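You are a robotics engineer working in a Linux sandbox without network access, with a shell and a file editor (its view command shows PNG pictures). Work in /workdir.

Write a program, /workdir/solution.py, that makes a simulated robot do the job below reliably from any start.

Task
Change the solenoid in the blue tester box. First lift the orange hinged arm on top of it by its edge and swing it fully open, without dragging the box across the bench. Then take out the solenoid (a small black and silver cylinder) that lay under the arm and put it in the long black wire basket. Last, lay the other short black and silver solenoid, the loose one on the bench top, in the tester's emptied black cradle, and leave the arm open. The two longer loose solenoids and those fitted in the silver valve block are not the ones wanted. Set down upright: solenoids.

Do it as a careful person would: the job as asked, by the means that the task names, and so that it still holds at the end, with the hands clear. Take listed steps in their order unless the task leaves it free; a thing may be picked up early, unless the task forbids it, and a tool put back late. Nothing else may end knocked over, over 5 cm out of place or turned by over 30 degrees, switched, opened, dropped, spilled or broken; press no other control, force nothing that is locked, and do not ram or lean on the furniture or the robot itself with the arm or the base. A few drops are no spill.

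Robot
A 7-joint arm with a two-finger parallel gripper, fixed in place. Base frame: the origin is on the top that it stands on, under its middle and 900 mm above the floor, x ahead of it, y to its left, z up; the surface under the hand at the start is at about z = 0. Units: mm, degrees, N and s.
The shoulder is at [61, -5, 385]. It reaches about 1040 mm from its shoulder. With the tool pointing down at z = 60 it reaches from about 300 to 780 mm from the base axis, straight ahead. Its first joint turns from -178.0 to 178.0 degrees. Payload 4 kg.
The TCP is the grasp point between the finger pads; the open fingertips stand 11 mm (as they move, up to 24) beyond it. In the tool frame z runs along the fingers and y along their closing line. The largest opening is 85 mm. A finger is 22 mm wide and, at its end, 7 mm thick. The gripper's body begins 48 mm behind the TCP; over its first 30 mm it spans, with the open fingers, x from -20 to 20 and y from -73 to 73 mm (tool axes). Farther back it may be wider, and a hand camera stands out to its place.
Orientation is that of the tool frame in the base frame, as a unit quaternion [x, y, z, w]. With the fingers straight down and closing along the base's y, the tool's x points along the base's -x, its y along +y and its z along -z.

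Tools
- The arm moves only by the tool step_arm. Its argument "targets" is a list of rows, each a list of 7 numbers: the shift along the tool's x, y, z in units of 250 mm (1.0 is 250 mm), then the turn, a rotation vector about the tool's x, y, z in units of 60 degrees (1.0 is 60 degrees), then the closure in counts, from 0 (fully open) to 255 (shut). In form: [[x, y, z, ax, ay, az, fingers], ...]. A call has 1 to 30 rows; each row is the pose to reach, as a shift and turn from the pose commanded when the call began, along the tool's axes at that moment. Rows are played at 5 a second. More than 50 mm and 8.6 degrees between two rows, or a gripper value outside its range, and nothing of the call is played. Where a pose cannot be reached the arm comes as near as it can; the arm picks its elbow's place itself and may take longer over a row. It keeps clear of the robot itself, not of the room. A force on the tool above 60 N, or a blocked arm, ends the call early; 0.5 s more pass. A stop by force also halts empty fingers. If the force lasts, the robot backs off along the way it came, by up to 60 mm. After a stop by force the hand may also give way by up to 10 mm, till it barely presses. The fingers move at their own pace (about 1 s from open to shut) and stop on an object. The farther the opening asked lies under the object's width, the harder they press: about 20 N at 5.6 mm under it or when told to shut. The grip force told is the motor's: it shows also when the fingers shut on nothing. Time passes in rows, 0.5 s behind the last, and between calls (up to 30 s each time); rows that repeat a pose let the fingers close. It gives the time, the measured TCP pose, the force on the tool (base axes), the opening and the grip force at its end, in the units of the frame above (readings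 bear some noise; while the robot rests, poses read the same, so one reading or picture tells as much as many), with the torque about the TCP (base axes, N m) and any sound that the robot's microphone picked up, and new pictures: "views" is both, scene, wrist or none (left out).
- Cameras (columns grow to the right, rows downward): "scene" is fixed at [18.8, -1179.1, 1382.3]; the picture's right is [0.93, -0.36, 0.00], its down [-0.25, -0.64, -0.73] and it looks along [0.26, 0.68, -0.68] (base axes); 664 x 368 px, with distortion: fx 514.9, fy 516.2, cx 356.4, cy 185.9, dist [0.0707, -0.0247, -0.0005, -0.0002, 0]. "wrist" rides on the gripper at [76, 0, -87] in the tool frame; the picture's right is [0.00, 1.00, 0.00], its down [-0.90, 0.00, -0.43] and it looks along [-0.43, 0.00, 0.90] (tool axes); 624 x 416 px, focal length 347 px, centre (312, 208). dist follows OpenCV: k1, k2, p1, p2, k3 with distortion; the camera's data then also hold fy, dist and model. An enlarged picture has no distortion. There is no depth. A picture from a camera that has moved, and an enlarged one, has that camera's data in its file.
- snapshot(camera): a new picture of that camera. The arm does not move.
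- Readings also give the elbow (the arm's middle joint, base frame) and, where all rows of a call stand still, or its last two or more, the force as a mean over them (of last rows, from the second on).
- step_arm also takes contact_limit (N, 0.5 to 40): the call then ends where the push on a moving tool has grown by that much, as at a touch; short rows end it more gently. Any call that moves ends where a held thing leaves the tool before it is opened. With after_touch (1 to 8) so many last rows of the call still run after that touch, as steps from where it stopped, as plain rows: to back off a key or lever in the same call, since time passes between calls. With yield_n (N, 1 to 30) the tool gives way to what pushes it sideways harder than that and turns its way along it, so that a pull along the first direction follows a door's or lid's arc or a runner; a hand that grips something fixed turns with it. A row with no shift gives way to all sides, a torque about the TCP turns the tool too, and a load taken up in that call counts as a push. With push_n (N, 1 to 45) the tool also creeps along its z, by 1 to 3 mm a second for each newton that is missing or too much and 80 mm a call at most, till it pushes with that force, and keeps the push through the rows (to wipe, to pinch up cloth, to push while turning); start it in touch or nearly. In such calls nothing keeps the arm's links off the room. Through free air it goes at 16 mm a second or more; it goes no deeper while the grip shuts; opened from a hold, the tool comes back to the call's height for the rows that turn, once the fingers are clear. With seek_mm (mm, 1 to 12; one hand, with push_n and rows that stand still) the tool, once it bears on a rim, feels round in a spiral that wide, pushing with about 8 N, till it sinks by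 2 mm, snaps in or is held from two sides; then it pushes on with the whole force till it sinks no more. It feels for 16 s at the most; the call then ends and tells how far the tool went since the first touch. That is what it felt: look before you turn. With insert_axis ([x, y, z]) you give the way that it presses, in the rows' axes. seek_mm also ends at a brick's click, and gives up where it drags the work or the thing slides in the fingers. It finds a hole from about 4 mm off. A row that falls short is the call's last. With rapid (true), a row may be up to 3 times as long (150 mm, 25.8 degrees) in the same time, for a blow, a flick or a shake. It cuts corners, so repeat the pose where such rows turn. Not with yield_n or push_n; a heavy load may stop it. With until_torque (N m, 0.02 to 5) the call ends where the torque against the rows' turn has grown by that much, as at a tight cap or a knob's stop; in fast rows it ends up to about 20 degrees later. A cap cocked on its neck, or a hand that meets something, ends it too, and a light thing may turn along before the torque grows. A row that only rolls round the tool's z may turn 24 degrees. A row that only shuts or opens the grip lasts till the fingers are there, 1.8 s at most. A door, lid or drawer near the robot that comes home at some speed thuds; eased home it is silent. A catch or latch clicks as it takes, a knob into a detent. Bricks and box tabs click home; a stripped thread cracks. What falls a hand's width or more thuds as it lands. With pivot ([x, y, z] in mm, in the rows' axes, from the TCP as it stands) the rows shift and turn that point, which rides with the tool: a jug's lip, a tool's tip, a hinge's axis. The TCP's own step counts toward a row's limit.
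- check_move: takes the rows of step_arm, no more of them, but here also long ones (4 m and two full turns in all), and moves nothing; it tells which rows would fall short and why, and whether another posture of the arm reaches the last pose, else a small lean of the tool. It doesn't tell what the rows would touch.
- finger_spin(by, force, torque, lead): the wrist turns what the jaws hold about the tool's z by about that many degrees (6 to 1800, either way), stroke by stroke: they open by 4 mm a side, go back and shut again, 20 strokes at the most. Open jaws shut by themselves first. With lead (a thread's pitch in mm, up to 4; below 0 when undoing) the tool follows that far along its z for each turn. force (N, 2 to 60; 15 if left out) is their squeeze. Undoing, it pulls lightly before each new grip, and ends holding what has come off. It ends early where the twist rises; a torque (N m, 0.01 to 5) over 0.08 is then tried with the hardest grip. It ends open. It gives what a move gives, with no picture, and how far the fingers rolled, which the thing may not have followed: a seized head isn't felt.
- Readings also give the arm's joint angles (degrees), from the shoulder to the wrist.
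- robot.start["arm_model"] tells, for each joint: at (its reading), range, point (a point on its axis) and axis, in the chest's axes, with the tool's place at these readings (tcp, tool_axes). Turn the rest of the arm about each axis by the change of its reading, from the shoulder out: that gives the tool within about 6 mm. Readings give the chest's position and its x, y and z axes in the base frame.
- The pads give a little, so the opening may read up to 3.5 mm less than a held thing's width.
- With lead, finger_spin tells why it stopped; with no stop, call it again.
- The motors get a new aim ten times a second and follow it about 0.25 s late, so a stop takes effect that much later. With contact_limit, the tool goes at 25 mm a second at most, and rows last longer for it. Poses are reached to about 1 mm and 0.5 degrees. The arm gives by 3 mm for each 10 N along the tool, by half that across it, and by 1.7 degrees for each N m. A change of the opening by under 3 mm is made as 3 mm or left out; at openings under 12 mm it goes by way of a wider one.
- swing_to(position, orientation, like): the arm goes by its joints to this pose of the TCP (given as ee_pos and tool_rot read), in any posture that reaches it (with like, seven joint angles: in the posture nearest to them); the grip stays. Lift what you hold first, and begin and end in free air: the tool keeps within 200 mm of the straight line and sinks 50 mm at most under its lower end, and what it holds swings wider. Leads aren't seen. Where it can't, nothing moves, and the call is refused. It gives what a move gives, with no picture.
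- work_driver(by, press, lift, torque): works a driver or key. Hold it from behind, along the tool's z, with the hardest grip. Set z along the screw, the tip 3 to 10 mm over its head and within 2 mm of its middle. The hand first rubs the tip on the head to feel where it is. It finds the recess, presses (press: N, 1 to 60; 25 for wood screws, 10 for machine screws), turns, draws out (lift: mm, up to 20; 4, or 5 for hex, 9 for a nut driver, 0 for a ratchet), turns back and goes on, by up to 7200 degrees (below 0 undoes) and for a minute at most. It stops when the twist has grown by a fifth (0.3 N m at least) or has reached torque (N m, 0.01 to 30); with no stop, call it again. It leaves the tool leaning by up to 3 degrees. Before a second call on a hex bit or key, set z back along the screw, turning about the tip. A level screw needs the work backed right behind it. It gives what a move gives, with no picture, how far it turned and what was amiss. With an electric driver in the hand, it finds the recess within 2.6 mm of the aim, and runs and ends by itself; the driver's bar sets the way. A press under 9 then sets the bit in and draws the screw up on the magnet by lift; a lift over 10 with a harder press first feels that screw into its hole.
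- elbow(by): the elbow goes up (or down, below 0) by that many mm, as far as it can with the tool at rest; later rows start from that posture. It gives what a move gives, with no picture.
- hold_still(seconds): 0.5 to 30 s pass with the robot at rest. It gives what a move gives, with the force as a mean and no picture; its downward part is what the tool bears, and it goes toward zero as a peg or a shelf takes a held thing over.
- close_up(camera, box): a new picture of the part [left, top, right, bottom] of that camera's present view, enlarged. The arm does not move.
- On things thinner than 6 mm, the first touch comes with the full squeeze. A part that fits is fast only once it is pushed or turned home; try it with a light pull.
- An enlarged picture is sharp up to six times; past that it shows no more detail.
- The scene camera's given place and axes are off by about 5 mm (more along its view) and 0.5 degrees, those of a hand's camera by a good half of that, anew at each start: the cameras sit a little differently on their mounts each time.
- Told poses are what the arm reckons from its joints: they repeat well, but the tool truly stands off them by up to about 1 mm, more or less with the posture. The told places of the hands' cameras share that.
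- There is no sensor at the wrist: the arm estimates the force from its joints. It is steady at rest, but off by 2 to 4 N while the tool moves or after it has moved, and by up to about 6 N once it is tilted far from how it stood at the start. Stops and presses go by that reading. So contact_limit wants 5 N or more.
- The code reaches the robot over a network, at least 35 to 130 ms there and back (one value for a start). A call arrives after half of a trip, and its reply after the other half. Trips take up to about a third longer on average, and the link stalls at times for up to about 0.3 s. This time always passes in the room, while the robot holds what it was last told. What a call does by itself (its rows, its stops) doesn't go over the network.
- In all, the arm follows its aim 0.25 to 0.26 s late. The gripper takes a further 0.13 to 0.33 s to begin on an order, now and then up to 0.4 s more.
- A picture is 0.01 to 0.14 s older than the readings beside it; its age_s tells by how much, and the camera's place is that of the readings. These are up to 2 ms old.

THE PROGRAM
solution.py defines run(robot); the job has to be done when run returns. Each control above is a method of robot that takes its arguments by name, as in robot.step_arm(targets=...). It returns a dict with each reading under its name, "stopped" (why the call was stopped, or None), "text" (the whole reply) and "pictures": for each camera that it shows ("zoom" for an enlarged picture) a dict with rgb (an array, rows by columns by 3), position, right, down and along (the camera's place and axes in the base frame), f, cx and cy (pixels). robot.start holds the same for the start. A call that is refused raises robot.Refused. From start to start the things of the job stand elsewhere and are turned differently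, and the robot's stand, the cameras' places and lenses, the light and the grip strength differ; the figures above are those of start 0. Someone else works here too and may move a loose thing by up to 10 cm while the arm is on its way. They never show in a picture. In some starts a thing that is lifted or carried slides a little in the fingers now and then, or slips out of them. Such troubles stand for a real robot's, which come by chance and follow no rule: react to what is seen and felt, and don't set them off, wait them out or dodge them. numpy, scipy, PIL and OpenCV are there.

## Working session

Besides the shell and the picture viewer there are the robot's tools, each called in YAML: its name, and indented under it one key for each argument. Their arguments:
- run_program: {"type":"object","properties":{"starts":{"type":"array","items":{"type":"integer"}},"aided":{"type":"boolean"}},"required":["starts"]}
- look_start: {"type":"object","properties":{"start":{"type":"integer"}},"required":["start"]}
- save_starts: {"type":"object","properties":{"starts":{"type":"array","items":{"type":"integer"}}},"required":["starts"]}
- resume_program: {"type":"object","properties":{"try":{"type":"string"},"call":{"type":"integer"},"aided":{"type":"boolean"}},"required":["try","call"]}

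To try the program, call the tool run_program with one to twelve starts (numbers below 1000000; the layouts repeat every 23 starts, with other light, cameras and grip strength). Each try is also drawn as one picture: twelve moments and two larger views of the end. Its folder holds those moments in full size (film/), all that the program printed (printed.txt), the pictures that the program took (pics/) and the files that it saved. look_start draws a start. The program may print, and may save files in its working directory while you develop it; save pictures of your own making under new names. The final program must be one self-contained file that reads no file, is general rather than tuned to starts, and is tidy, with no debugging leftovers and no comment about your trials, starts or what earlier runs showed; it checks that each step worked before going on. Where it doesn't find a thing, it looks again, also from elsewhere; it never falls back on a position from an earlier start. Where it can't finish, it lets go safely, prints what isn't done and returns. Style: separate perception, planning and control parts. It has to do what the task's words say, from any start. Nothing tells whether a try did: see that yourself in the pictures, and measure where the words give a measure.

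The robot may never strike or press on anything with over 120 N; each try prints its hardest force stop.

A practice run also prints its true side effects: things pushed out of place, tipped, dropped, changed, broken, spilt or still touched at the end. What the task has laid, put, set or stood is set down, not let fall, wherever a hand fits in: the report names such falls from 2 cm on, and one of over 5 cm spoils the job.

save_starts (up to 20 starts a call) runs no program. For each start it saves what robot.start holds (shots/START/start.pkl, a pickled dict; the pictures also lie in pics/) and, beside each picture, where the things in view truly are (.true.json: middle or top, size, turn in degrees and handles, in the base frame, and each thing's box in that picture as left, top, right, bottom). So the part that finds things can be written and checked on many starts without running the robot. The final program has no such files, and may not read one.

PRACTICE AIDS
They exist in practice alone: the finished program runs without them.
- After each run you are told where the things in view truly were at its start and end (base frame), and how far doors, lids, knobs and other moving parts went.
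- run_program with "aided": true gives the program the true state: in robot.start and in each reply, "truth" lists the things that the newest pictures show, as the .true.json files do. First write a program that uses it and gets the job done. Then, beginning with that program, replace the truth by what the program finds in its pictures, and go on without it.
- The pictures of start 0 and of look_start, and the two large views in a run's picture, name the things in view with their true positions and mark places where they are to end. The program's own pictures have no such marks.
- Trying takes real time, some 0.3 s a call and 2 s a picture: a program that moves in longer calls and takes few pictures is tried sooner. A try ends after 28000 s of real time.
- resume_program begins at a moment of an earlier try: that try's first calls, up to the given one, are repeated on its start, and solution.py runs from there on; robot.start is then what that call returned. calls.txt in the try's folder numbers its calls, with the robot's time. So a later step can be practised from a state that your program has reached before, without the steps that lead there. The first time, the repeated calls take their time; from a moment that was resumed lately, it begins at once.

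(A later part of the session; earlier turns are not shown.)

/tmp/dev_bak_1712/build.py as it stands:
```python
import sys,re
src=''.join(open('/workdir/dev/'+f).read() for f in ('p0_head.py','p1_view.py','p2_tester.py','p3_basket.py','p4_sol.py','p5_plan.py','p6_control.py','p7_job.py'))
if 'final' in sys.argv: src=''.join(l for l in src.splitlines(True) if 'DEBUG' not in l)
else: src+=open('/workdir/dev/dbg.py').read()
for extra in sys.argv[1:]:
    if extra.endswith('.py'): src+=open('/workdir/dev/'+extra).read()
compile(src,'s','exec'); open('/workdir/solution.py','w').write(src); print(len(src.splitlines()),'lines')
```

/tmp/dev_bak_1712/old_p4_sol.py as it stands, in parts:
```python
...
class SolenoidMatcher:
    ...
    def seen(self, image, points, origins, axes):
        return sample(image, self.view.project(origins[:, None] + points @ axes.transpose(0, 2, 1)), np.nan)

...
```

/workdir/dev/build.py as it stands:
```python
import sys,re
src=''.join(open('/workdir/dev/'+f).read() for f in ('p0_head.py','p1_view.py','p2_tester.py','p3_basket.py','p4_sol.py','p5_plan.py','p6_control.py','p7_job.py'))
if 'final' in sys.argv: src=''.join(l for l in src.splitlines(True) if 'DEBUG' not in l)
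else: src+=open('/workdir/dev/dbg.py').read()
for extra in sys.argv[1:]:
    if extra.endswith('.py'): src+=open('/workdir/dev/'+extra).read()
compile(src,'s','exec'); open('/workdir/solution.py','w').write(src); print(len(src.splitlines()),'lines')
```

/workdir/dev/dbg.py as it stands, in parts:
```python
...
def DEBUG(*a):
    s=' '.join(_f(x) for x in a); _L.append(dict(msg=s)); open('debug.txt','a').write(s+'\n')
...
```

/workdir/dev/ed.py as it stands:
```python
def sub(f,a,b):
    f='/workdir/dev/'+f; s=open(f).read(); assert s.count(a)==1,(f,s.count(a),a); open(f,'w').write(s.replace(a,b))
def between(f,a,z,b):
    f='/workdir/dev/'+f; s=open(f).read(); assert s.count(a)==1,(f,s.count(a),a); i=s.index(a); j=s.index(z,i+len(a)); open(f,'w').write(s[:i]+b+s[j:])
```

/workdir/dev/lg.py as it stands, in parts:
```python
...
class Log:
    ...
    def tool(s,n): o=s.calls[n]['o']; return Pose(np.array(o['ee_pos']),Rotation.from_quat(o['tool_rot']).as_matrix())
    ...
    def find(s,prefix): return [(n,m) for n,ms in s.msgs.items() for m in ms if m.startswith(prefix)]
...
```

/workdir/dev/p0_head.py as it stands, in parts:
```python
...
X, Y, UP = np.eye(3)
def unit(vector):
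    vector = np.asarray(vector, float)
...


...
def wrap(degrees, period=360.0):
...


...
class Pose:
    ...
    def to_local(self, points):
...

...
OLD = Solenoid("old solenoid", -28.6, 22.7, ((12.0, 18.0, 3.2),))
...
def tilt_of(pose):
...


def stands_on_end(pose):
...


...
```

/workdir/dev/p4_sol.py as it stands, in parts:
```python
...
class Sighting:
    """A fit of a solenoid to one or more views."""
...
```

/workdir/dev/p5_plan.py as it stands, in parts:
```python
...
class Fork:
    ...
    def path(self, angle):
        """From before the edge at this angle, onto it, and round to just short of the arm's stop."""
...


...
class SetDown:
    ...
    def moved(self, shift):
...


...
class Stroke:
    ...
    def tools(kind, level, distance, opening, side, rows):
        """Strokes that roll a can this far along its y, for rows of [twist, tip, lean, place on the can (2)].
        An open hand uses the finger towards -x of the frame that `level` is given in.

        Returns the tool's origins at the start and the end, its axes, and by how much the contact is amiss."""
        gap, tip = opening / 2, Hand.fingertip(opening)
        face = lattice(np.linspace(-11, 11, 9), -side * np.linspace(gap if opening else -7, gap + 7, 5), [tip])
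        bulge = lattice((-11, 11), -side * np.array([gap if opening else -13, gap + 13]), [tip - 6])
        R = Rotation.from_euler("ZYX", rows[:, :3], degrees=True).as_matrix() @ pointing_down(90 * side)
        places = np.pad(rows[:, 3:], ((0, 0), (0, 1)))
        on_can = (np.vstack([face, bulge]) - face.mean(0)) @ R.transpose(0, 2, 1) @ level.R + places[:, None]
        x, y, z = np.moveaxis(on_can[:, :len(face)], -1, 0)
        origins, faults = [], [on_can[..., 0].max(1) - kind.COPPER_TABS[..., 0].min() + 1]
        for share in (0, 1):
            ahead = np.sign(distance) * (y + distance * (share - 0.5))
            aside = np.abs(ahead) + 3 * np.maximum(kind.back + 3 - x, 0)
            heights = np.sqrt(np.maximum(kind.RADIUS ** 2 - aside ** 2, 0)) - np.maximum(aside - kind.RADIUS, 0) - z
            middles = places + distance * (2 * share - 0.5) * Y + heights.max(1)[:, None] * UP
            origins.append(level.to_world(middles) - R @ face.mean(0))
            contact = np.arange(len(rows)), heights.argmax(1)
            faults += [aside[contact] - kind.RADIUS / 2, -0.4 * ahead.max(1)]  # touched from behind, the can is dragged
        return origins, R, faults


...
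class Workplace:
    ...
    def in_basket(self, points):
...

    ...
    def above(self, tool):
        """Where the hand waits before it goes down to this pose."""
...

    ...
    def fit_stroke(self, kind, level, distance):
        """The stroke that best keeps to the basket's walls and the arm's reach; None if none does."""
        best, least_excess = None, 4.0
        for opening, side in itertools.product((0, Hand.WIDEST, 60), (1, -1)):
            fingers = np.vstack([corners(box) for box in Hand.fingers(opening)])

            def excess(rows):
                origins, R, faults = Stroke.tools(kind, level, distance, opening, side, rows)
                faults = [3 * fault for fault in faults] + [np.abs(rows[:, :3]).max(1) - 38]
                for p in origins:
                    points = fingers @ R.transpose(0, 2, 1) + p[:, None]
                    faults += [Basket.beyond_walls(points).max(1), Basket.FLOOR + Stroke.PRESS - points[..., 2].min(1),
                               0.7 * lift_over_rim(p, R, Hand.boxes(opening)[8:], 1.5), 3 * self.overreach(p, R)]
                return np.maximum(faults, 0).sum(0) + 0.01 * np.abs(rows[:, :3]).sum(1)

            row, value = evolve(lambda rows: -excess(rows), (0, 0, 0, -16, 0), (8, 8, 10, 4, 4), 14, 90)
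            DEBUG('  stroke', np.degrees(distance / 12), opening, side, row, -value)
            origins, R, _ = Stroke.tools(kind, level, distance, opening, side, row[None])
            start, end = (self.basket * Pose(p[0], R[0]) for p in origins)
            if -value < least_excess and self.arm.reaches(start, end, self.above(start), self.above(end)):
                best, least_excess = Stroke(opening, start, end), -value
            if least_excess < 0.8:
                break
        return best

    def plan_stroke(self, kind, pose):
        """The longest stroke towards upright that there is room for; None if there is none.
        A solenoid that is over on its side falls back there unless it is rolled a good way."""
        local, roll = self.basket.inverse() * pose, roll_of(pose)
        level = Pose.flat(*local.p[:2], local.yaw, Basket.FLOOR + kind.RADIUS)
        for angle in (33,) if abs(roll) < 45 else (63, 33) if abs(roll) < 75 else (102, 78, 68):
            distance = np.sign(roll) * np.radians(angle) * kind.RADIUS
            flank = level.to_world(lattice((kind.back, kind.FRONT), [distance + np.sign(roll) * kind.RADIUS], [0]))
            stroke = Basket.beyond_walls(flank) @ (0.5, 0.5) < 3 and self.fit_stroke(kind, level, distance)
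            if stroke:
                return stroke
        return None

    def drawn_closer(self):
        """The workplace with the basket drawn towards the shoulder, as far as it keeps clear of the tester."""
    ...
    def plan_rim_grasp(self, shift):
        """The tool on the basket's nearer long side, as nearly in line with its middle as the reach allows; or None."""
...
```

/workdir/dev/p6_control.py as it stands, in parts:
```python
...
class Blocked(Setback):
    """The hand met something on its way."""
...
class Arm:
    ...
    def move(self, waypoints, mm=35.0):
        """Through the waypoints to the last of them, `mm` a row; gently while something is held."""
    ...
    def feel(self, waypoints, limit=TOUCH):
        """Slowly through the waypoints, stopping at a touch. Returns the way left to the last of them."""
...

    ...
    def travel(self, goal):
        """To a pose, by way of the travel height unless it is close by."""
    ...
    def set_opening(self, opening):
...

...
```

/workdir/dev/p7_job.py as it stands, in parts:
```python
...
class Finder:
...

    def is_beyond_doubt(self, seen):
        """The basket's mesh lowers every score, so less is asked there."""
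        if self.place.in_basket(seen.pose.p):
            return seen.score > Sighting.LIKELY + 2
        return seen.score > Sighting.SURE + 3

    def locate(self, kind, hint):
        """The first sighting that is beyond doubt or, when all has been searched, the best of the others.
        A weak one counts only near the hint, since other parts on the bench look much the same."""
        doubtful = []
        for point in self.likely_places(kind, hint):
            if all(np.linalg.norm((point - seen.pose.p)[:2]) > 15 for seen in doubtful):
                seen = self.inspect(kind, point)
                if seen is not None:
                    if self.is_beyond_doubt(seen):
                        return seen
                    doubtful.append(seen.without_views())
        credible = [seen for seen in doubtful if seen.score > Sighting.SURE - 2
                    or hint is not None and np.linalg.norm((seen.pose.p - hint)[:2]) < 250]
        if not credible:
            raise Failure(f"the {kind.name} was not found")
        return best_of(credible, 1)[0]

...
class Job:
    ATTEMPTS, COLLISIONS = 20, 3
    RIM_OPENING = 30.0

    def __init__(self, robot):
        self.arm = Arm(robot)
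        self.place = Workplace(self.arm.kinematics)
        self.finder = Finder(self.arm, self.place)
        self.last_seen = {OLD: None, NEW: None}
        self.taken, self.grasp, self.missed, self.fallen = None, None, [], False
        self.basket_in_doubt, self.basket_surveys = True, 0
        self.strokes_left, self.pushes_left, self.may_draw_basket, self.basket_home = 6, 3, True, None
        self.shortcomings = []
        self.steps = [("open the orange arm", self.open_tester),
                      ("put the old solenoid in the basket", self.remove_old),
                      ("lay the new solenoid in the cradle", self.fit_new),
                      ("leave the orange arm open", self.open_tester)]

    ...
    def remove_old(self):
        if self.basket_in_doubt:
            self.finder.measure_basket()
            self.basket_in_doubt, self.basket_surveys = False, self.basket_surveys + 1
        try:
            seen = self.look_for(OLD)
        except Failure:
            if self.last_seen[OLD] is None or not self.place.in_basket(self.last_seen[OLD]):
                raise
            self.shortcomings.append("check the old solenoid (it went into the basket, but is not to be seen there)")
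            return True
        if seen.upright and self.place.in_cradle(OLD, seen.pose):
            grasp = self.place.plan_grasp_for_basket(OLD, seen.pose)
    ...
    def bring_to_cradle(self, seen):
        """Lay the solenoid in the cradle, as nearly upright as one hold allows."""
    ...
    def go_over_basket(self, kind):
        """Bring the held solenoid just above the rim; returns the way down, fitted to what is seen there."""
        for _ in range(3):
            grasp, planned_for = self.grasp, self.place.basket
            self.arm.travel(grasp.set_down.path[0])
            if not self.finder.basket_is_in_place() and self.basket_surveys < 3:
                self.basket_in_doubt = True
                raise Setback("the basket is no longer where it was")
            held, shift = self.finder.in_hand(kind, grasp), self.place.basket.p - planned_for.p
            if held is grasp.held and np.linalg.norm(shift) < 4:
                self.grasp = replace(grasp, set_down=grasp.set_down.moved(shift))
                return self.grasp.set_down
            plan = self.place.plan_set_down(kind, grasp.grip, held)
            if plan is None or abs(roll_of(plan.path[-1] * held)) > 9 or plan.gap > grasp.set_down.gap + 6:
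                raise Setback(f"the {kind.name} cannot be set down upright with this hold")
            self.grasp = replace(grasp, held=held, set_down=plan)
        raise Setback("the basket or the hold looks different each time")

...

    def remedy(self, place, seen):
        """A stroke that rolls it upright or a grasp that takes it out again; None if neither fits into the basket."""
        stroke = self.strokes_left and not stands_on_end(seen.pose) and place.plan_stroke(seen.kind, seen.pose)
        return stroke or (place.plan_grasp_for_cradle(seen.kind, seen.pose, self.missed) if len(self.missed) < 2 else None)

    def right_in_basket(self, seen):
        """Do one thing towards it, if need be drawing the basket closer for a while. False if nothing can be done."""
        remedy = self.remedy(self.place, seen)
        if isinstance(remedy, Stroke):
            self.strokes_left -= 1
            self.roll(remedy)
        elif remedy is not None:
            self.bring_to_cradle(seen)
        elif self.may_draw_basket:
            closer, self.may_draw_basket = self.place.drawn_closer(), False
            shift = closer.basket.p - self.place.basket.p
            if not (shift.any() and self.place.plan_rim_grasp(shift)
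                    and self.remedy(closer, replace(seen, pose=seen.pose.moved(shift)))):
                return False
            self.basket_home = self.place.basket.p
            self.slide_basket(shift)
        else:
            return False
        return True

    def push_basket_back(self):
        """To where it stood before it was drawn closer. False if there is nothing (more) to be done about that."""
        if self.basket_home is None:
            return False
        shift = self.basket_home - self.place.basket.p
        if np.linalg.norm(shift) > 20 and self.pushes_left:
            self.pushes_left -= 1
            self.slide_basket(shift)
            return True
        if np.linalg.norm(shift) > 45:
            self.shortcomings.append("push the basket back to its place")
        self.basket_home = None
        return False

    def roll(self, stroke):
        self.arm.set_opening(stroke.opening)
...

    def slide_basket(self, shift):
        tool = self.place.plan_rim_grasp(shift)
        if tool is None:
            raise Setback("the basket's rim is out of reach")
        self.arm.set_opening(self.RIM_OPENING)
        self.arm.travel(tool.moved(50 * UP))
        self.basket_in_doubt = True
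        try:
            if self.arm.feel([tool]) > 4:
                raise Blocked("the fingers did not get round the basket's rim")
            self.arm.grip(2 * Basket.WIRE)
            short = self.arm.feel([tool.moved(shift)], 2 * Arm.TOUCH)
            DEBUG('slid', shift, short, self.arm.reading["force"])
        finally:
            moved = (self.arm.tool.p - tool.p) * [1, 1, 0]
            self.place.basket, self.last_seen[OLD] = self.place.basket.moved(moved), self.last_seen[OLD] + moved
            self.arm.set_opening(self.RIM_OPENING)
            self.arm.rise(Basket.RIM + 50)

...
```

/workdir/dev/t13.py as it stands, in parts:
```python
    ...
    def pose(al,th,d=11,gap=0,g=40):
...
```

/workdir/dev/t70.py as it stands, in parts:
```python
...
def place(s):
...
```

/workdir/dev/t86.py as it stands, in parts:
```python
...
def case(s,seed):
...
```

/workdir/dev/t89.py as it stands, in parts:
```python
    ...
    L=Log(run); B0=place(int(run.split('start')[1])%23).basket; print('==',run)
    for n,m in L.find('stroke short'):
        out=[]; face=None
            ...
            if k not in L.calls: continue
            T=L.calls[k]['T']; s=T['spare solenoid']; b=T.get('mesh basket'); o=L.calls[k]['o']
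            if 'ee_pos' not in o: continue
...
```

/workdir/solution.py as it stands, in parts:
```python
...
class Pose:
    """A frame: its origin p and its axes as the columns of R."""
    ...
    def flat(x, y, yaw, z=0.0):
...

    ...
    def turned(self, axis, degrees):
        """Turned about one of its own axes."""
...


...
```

```bash
cd /workdir/dev; grep -n "LIKELY\b.*=" p4_sol.py; python - <<'EOF'
from t70 import *
import re
nums=lambda s:list(map(float,re.findall(r'-?\d+\.?\d*',s)))
for run,a,b in (('051_start2',0,26),('051_start22',6,30)):
    B=place(int(run.split('start')[1])%23).basket; on=False; out=[]; n=0
    for l in open(f'/workdir/runs/{run}/debug.txt'):
        if 'TESTDROP' in l: on=True
        if l.startswith('  #'): n=l.split()[0]
        if on and l.startswith('fit '):
            q=nums(l); p=B.to_local(q[1:4])
            if np.abs(p[0])<190 and abs(p[1])<60: out.append(f"{n} {l.split()[1]} r{q[0]:.0f} {p.round()} y{wrap(q[4]-B.yaw):.0f} r{q[6]:.0f} s{q[7]:.0f}")
    print(run); print('\n'.join(out[a:b]))
EOF
cat > t90.py <<'EOF'
from t70 import *
for run in sys.argv[1:]:
    L=Log(run); out=[]
    for n,m in L.find('stroke short'):
        ks=[k for k,_ in L.find('pressed') if n<k<=n+4][:2]
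        if len(ks)<2: continue
        a,b=L.tool(ks[0]),L.tool(ks[1]); d=unit((b.p-a.p)*[1,1,0]); T0,T1=L.calls[ks[0]]['T'],L.calls[ks[1]]['T']
        bc=lambda T:np.array(T['mesh basket'].get('centre') or T['mesh basket'].get('top'))
        out.append(f"a{-np.degrees(np.arcsin(a.R[:,2]@d)):.0f}:{T0['spare solenoid']['tilt']:.0f}>{T1['spare solenoid']['tilt']:.0f} B{np.linalg.norm(bc(T1)-bc(T0)):.0f}")
    print(run,' | '.join(out))
EOF
python t90.py 051_start1 051_start4 051_start15 051_start16 051_start20 050_start178
```

```text
154:    SURE, LIKELY = 33.0, 26.0
051_start2
#47 wrist r35 [-68.   9.  26.] y-58 r-128 s7
#54 wrist r50 [-71.  36.  24.] y-68 r-148 s8
#61 wrist r50 [31. -6. 22.] y145 r-137 s20
#104 scene r24 [-105.  -46.   25.] y13 r-158 s13
#106 scene r24 [-176.  -50.   24.] y-171 r151 s17
#107 scene r24 [-153.   49.   24.] y140 r135 s16
#109 wrist r50 [ 35. -28.  17.] y-149 r-55 s18
#111 wrist r50 [33. -9. 19.] y150 r116 s19
#113 wrist r50 [65.  1. 23.] y64 r-142 s18
#115 wrist r50 [-121.   58.   20.] y-104 r159 s7
#116 wrist r50 [70. -4. 22.] y55 r-137 s20
#131 wrist r50 [-73. -34.  17.] y122 r15 s14
#133 wrist r50 [-80. -37.  24.] y146 r159 s14
#135 wrist r50 [-100.  -45.   15.] y133 r123 s14
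051_start22
#102 wrist r50 [29. 27. 20.] y2 r-30 s32
#103 wrist r50 [-118.   22.   24.] y-120 r155 s14
#105 wrist r50 [28. 31. 17.] y3 r-14 s20
#106 wrist r50 [29. 27. 20.] y2 r-30 s32
#110 wrist r50 [30. 34. 21.] y-2 r24 s22
#111 wrist r50 [-147.   -4.   24.] y62 r147 s19
#112 wrist r50 [126.  33.  24.] y-81 r-154 s14
#114 wrist r35 [29. 29. 17.] y-3 r-23 s28
#129 wrist r35 [29. 27. 17.] y-2 r-24 s28
#133 scene r24 [-116.   -3.   24.] y113 r168 s12
#136 wrist r50 [31. 28. 21.] y10 r-20 s24
#137 wrist r50 [14. 42. 18.] y87 r104 s18
#138 wrist r50 [ 2.  9. 24.] y-122 r-180 s17
#140 wrist r50 [117.  34.  19.] y-112 r-115 s17
#141 wrist r50 [-69.  13.  24.] y-63 r-160 s10
#147 wrist r50 [124.  37.  22.] y-88 r-157 s16
#153 scene r24 [-120.    5.   24.] y113 r167 s14
#154 scene r24 [-153.   28.   24.] y112 r170 s13
#156 wrist r50 [29. 26. 18.] y-2 r-24 s26
#157 wrist r50 [-118.   20.   18.] y-121 r-113 s17
#159 wrist r50 [31. 27. 20.] y10 r-20 s23
#160 wrist r50 [30. 24. 18.] y2 r-30 s32
#161 wrist r50 [-69. -14.  21.] y62 r-126 s14
#164 wrist r50 [30. 31. 23.] y-2 r68 s21
051_start1 a4:30>0 B0
051_start4 a-6:110>89 B28 | a-4:90>59 B28 | a-13:60>60 B8 | a-2:60>60 B23
051_start15 a-15:90>14 B1 | a-14:105>90 B28 | a-14:90>13 B0 | a-13:103>108 B29 | a-13:108>41 B0 | a-15:108>39 B0
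051_start16 a14:109>108 B12 | a5:109>30 B2 | a-2:30>0 B0
051_start20 a-12:60>4 B0
050_start178 a10:108>54 B0 | a10:108>58 B0 | a13:108>31 B1 | a11:30>30 B4
```

```bash
cd /workdir/dev; export OMP_NUM_THREADS=1 OPENBLAS_NUM_THREADS=1; cp p7_job.py bak/p7_051.py; cp p5_plan.py bak/p5_051.py; cat > /tmp/e1.py <<'EOF'
import sys; sys.path.insert(0,'/workdir/dev')
from ed import *
sub('p5_plan.py','''        origins, faults = [], [on_can[..., 0].max(1) - kind.COPPER_TABS[..., 0].min() + 1]
''','''        shoving = np.sign(distance) * R[:, :, 2] @ level.R[:, 1]  # it rolls most easily under a finger that trails a little
        origins, faults = [], [on_can[..., 0].max(1) - kind.COPPER_TABS[..., 0].min() + 1, 0.5 * (shoving + 0.17)]
''')
sub('p5_plan.py',"(102, 78, 68)","(99, 78, 57)")
sub('p5_plan.py',"if least_excess < 0.8:","if least_excess < 1.0:")
sub('p7_job.py','''        self.basket_in_doubt, self.basket_surveys = True, 0
        self.strokes_left, self.pushes_left, self.may_draw_basket, self.basket_home = 6, 3, True, None
''','''        self.basket_in_doubt, self.surveys_left = True, 2
        self.stroked_at, self.basket_home, self.may_draw_basket, self.pushes_left = [], None, True, 3
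''')
sub('p7_job.py',"    ATTEMPTS, COLLISIONS = 20, 3\n","    ATTEMPTS, COLLISIONS, STROKES = 20, 3, 7\n")
sub('p7_job.py',"            self.basket_in_doubt, self.basket_surveys = False, self.basket_surveys + 1\n","            self.basket_in_doubt = False\n")
sub('p7_job.py','''and self.basket_surveys < 3:
                self.basket_in_doubt = True
''','''and self.surveys_left:
                self.basket_in_doubt, self.surveys_left = True, self.surveys_left - 1
''')
between('p7_job.py','    def remedy(self, place, seen):','    def slide_basket','''    def remedy(self, place, seen):
        """A stroke that rolls it upright or a grasp that takes it out again; None if neither fits into the basket.
        The stroke comes first, unless the last one had no effect."""
        plans = []
        if len(self.stroked_at) < self.STROKES and not stands_on_end(seen.pose):
            plans.append(place.plan_stroke)
        if len(self.missed) < 2:
            plans.append(functools.partial(place.plan_grasp_for_cradle, missed=self.missed))
        if self.stroked_at and tilt_of(seen.pose) > self.stroked_at[-1] - 15:
            plans.reverse()
        return next(filter(None, (plan(seen.kind, seen.pose) for plan in plans)), None)

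    def right_in_basket(self, seen):
        """Do one thing towards it, if need be drawing the basket closer for a while. False if nothing can be done."""
        if self.basket_home is None:
            self.basket_home = self.place.basket.p
        remedy = self.remedy(self.place, seen)
        if isinstance(remedy, Stroke):
            self.stroked_at.append(tilt_of(seen.pose))
            self.roll(remedy)
        elif remedy is not None:
            self.bring_to_cradle(seen)
        elif self.may_draw_basket:
            closer, self.may_draw_basket = self.place.drawn_closer(), False
            shift = closer.basket.p - self.place.basket.p
            if not (shift.any() and self.place.plan_rim_grasp(shift)
                    and self.remedy(closer, replace(seen, pose=seen.pose.moved(shift)))):
                return False
            self.slide_basket(shift)
        else:
            return False
        return True

    def push_basket_back(self):
        """To where it stood before the hand went to work in it. False if there is nothing (more) to be done about that."""
        shift = np.zeros(3) if self.basket_home is None else self.basket_home - self.place.basket.p
        if np.linalg.norm(shift) > 20 and self.pushes_left:
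            self.pushes_left -= 1
            self.slide_basket(shift)
            return True
        if np.linalg.norm(shift) > 45:
            self.shortcomings.append("push the basket back to its place")
        return False

    def roll(self, stroke):
        """The finger lets go slowly, so that the top-heavy can comes to rest under it. The light basket may slide."""
        self.arm.set_opening(stroke.opening)
        self.arm.travel(self.place.above(stroke.start))
        self.basket_in_doubt = True
        try:
            short = self.arm.feel([stroke.start.moved(2 * UP)])
            DEBUG('stroke short', short, self.arm.reading["force"], self.arm.opening)
            if short > 5:
                raise Blocked("the hand found no way down into the basket")
            self.arm.move([stroke.start.moved(-stroke.PRESS * UP)], 2.5)
            DEBUG('pressed', self.arm.tool.p - stroke.start.p, self.arm.reading["force"])
            self.arm.move([stroke.end.moved(-stroke.PRESS * UP)], 2.5)
            DEBUG('pressed', self.arm.tool.p - stroke.end.p, self.arm.reading["force"])
            self.last_seen[OLD] = self.last_seen[OLD] + (stroke.end.p - stroke.start.p) / 2
            self.arm.move([stroke.end.moved(2 * UP)], 0.25)
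        finally:
            self.arm.move([self.arm.tool.moved(40 * UP), self.place.above(self.arm.tool)], 15)

''')
sub('p7_job.py','''    def is_beyond_doubt(self, seen):
        """The basket's mesh lowers every score, so less is asked there."""
        if self.place.in_basket(seen.pose.p):
            return seen.score > Sighting.LIKELY + 2
''','''    def is_beyond_doubt(self, seen, hint):
        """The basket's mesh lowers every score, so less is asked there, and least just where it is expected."""
        if self.place.in_basket(seen.pose.p):
            return seen.score > Sighting.LIKELY + 2 or hint is not None and np.linalg.norm((seen.pose.p - hint)[:2]) < 15
''')
sub('p7_job.py',"if self.is_beyond_doubt(seen):","if self.is_beyond_doubt(seen, hint):")
EOF
python /tmp/e1.py; sed -n 1,8p /workdir/runs/051_start15/calls.txt >/dev/null; sed -n '76,90p' /workdir/runs/051_start15/calls.txt | tr '\n' ';'; printf '042 176\n042 178\n042 183\n051 15\n051 4\n' > which.txt; python build.py res2.py
```

```text
76 162.8 s step_arm;77 166.5 s step_arm;78 166.6 s snapshot;79 167.9 s step_arm;80 170.1 s step_arm;81 171.3 s step_arm;82 171.4 s close_up;83 177.2 s step_arm;84 182.1 s step_arm;85 184.3 s step_arm;86 189.1 s step_arm;87 191.8 s step_arm;88 193.2 s step_arm;89 197.0 s step_arm;90 200.0 s step_arm;2415 lines
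```

```bash
cd /workdir/dev; python - <<'EOF'
import sys; sys.path.insert(0,'/workdir/dev')
from ed import *
sub('p7_job.py',"self.arm.move([stroke.end.moved(2 * UP)], 0.25)","self.arm.move([self.arm.tool.moved(6 * UP)], 0.32)")
EOF
python build.py res2.py
```

```text
2415 lines
```

resume_program:
  try: "051_start15"
  call: 82
  aided: true

```text
start 15: the program ran to its end; ended at 505 s after 179 calls; force stops 0; side effects: mesh basket was pushed out of place; picture: runs/052_start15/film.png
truly, at the start (base frame, mm): probe arm middle [526.0, 74.0, 115.0], turned to 0.1 degrees (shut -9.0, open 106.0); spare solenoid middle [515.0, 51.0, 94.0], turned -45.0 degrees; lock-up solenoid middle [148.0, -318.0, 16.0], turned 2.0 degrees; tester cradle top [509.0, 57.0, 79.0], turned -45.0 degrees; solenoid tester middle [509.0, 57.0, 60.0], turned -45.0 degrees; bath lid middle [276.0, 361.0, 205.0], turned -45.0 degrees; ultrasonic bath plug middle [490.0, 490.0, 270.0], turned -45.0 degrees; ultrasonic bath middle [276.0, 361.0, 93.0], turned -45.0 degrees; bath heat key middle [280.0, 224.0, 45.0], slid to -0.0 (shut 0.0, open 2.0); bath start key middle [252.0, 252.0, 45.0], slid to -0.0 (shut 0.0, open 2.0); ultrasonic bath cord middle [447.0, 474.0, 68.0]; solenoid tester plug middle [688.0, 292.0, 200.0], turned -45.0 degrees; lid middle [205.0, 629.0, 216.0], turned -45.0 degrees
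truly, at the end (base frame, mm): probe arm middle [564.0, 112.0, 152.0], turned to 106.0 degrees (shut -9.0, open 106.0); spare solenoid middle [753.0, -50.0, 20.0], turned -57.0 degrees; mesh basket top [807.0, -91.0, 5.0], turned 120.0 degrees; lock-up solenoid middle [148.0, -318.0, 16.0], turned 2.0 degrees; tester cradle top [509.0, 57.0, 79.0], turned -45.0 degrees; solenoid tester middle [509.0, 57.0, 60.0], turned -45.0 degrees; mesh basket middle [807.0, -91.0, 72.0], turned 120.0 degrees; test key middle [509.0, -57.0, 35.0], slid to -0.0 (shut 0.0, open 2.0); solenoid tester plug middle [688.0, 292.0, 200.0], turned -45.0 degrees; tester on key middle [480.0, -29.0, 35.0], slid to -0.0 (shut 0.0, open 2.0); valve body bolt middle [708.0, -300.0, 4.0], turned 175.0 degrees; solenoid tester cord middle [629.0, 228.0, 38.0]; valve body bolt middle [703.0, -314.0, 4.0], turned 178.0 degrees; valve body bolt middle [699.0, -334.0, 4.0], turned -156.0 degrees; valve body bolt middle [701.0, -346.0, 4.0], turned 176.0 degrees; steel parts dish middle [438.0, -170.0, 21.0], turned -45.0 degrees
truly, parts that move: probe arm turns from -9 (shut) to 106 (open) degrees: 0.1 at the start, 0.1 to 106 on the way, 106 at the end; bath heat key slides from 0 (shut) to 2 (open) mm: -0 at the start, -0 to -0 on the way, -0 at the end; bath start key slides from 0 (shut) to 2 (open) mm: -0 at the start, -0 to -0 on the way, -0 at the end; tester on key slides from 0 (shut) to 2 (open) mm: -0 at the start, -0 to -0 on the way, -0 at the end; test key slides from 0 (shut) to 2 (open) mm: -0 at the start, -0 to -0 on the way, -0 at the end
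Done: the old solenoid is in the basket, the new one in the cradle, and the orange arm is open.
```

```bash
cd /workdir/dev; R=$(basename $(ls -d /workdir/runs/05* | tail -1)); N=40 python t87.py $R | grep -v pressed; python t90.py $R
```

```text
== 052_start15
T [-62. -43.  16.] yaw 176 tilt 90
 fit [-137.  -70.   24.] yaw 123 p11 r157 s10
 fit [-269. -255.   99.] yaw 14 p-12 r166 s27
 fit [-358. -258.   98.] yaw -162 p-11 r-140 s30
 fit [-63. -40.  18.] yaw 176 p-2 r-89 s35
   plan left-78 op0 [0.1, -4.6, 14.5, -29.9, 3.0] ex 3.03
   stroke short 0.24 [-0.3 0.2 -0.5] 0.00
T [-60. -23.  20.] yaw 177 tilt 14
T [-62. -46.  15.] yaw 177 tilt 108
 fit [-62. -44.  18.] yaw 178 p-3 r-105 s35
   grasp 292.7 51.3 [-2.8 -4.3 31.8]
   grasp 292.7 51.3 [-2.8 -4.3 31.8]
   grip 51.6 25.3
   stop stopped in row 7: the force on the tool changed by as much a [499
 fit [-315. -239.   92.] yaw 13 p-1 r-59 s48
   grasp 74.2 51.3 [-5.9 8.1 -148.6]
   grip 50.8 24.4
 fit [-313. -241.   92.] yaw 14 p-2 r0 s50
   grip 51.2 25.3
T [-106.  -82.   25.] yaw 2 tilt 2
T [-106.  -82.   20.] yaw 3 tilt 0
 fit [-101.  -83.   17.] yaw 3 p-1 r0 s47
052_start15 a-15:88>14 B0
```

```bash
cd /workdir/dev; python - <<'EOF'
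import sys; sys.path.insert(0,'/workdir/dev')
from ed import *
sub('p5_plan.py','''        A solenoid that is over on its side falls back there unless it is rolled a good way."""''',
'''        The can rests at every 30 degrees and on its block's edge; let go in between, it may roll all the way back."""''')
sub('p5_plan.py','''        for angle in (33,) if abs(roll) < 45 else (63, 33) if abs(roll) < 75 else (99, 78, 57):
''','''        for angle in ((33,), (63, 33), (87, 60), (108, 78, 48))[np.digitize(abs(roll), (45, 75, 100))]:
''')
EOF
python build.py final; awk 'length>128{print FILENAME": "FNR": "length}' /workdir/solution.py; grep -n "open(\|DEBUG\|import " /workdir/solution.py; cp /workdir/solution.py bak/final_053.py; cat > t91.py <<'EOF'
from t86 import *
W,l,c=case(0,1); t=time.time()
for roll in (30,-60,90,-108,163):
    s=W.plan_stroke(OLD,W.basket*Pose.flat(-90,0,5,16.5).turned(X,roll)); print(roll, s and (s.opening, W.basket.R.T@(s.end.p-s.start.p), np.degrees(np.arcsin(s.start.R[:,2]@unit(s.end.p-s.start.p)))))
print(time.time()-t)
EOF
OMP_NUM_THREADS=1 python t91.py
```

```text
2331 lines
6:import contextlib
7:import copy
8:import functools
9:import itertools
10:from dataclasses import dataclass, replace
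12:import cv2
13:import numpy as np
14:from scipy.optimize import least_squares
15:from scipy.spatial.transform import Rotation
30 (0, array([-1.2, 13.8, -1.2]), np.float64(-4.943258419087471))
-60 (0, array([  2.3, -26.3,   0.8]), np.float64(1.8254110596680908))
90 (0, array([-3.2, 36.3,  1.4]), np.float64(2.261028347878604))
-108 (60, array([  3.9, -45.1,   3.4]), np.float64(5.036813500239939))
163 (0, array([-3.9, 45.1,  2.2]), np.float64(2.98754718733571))
1.695565938949585
```

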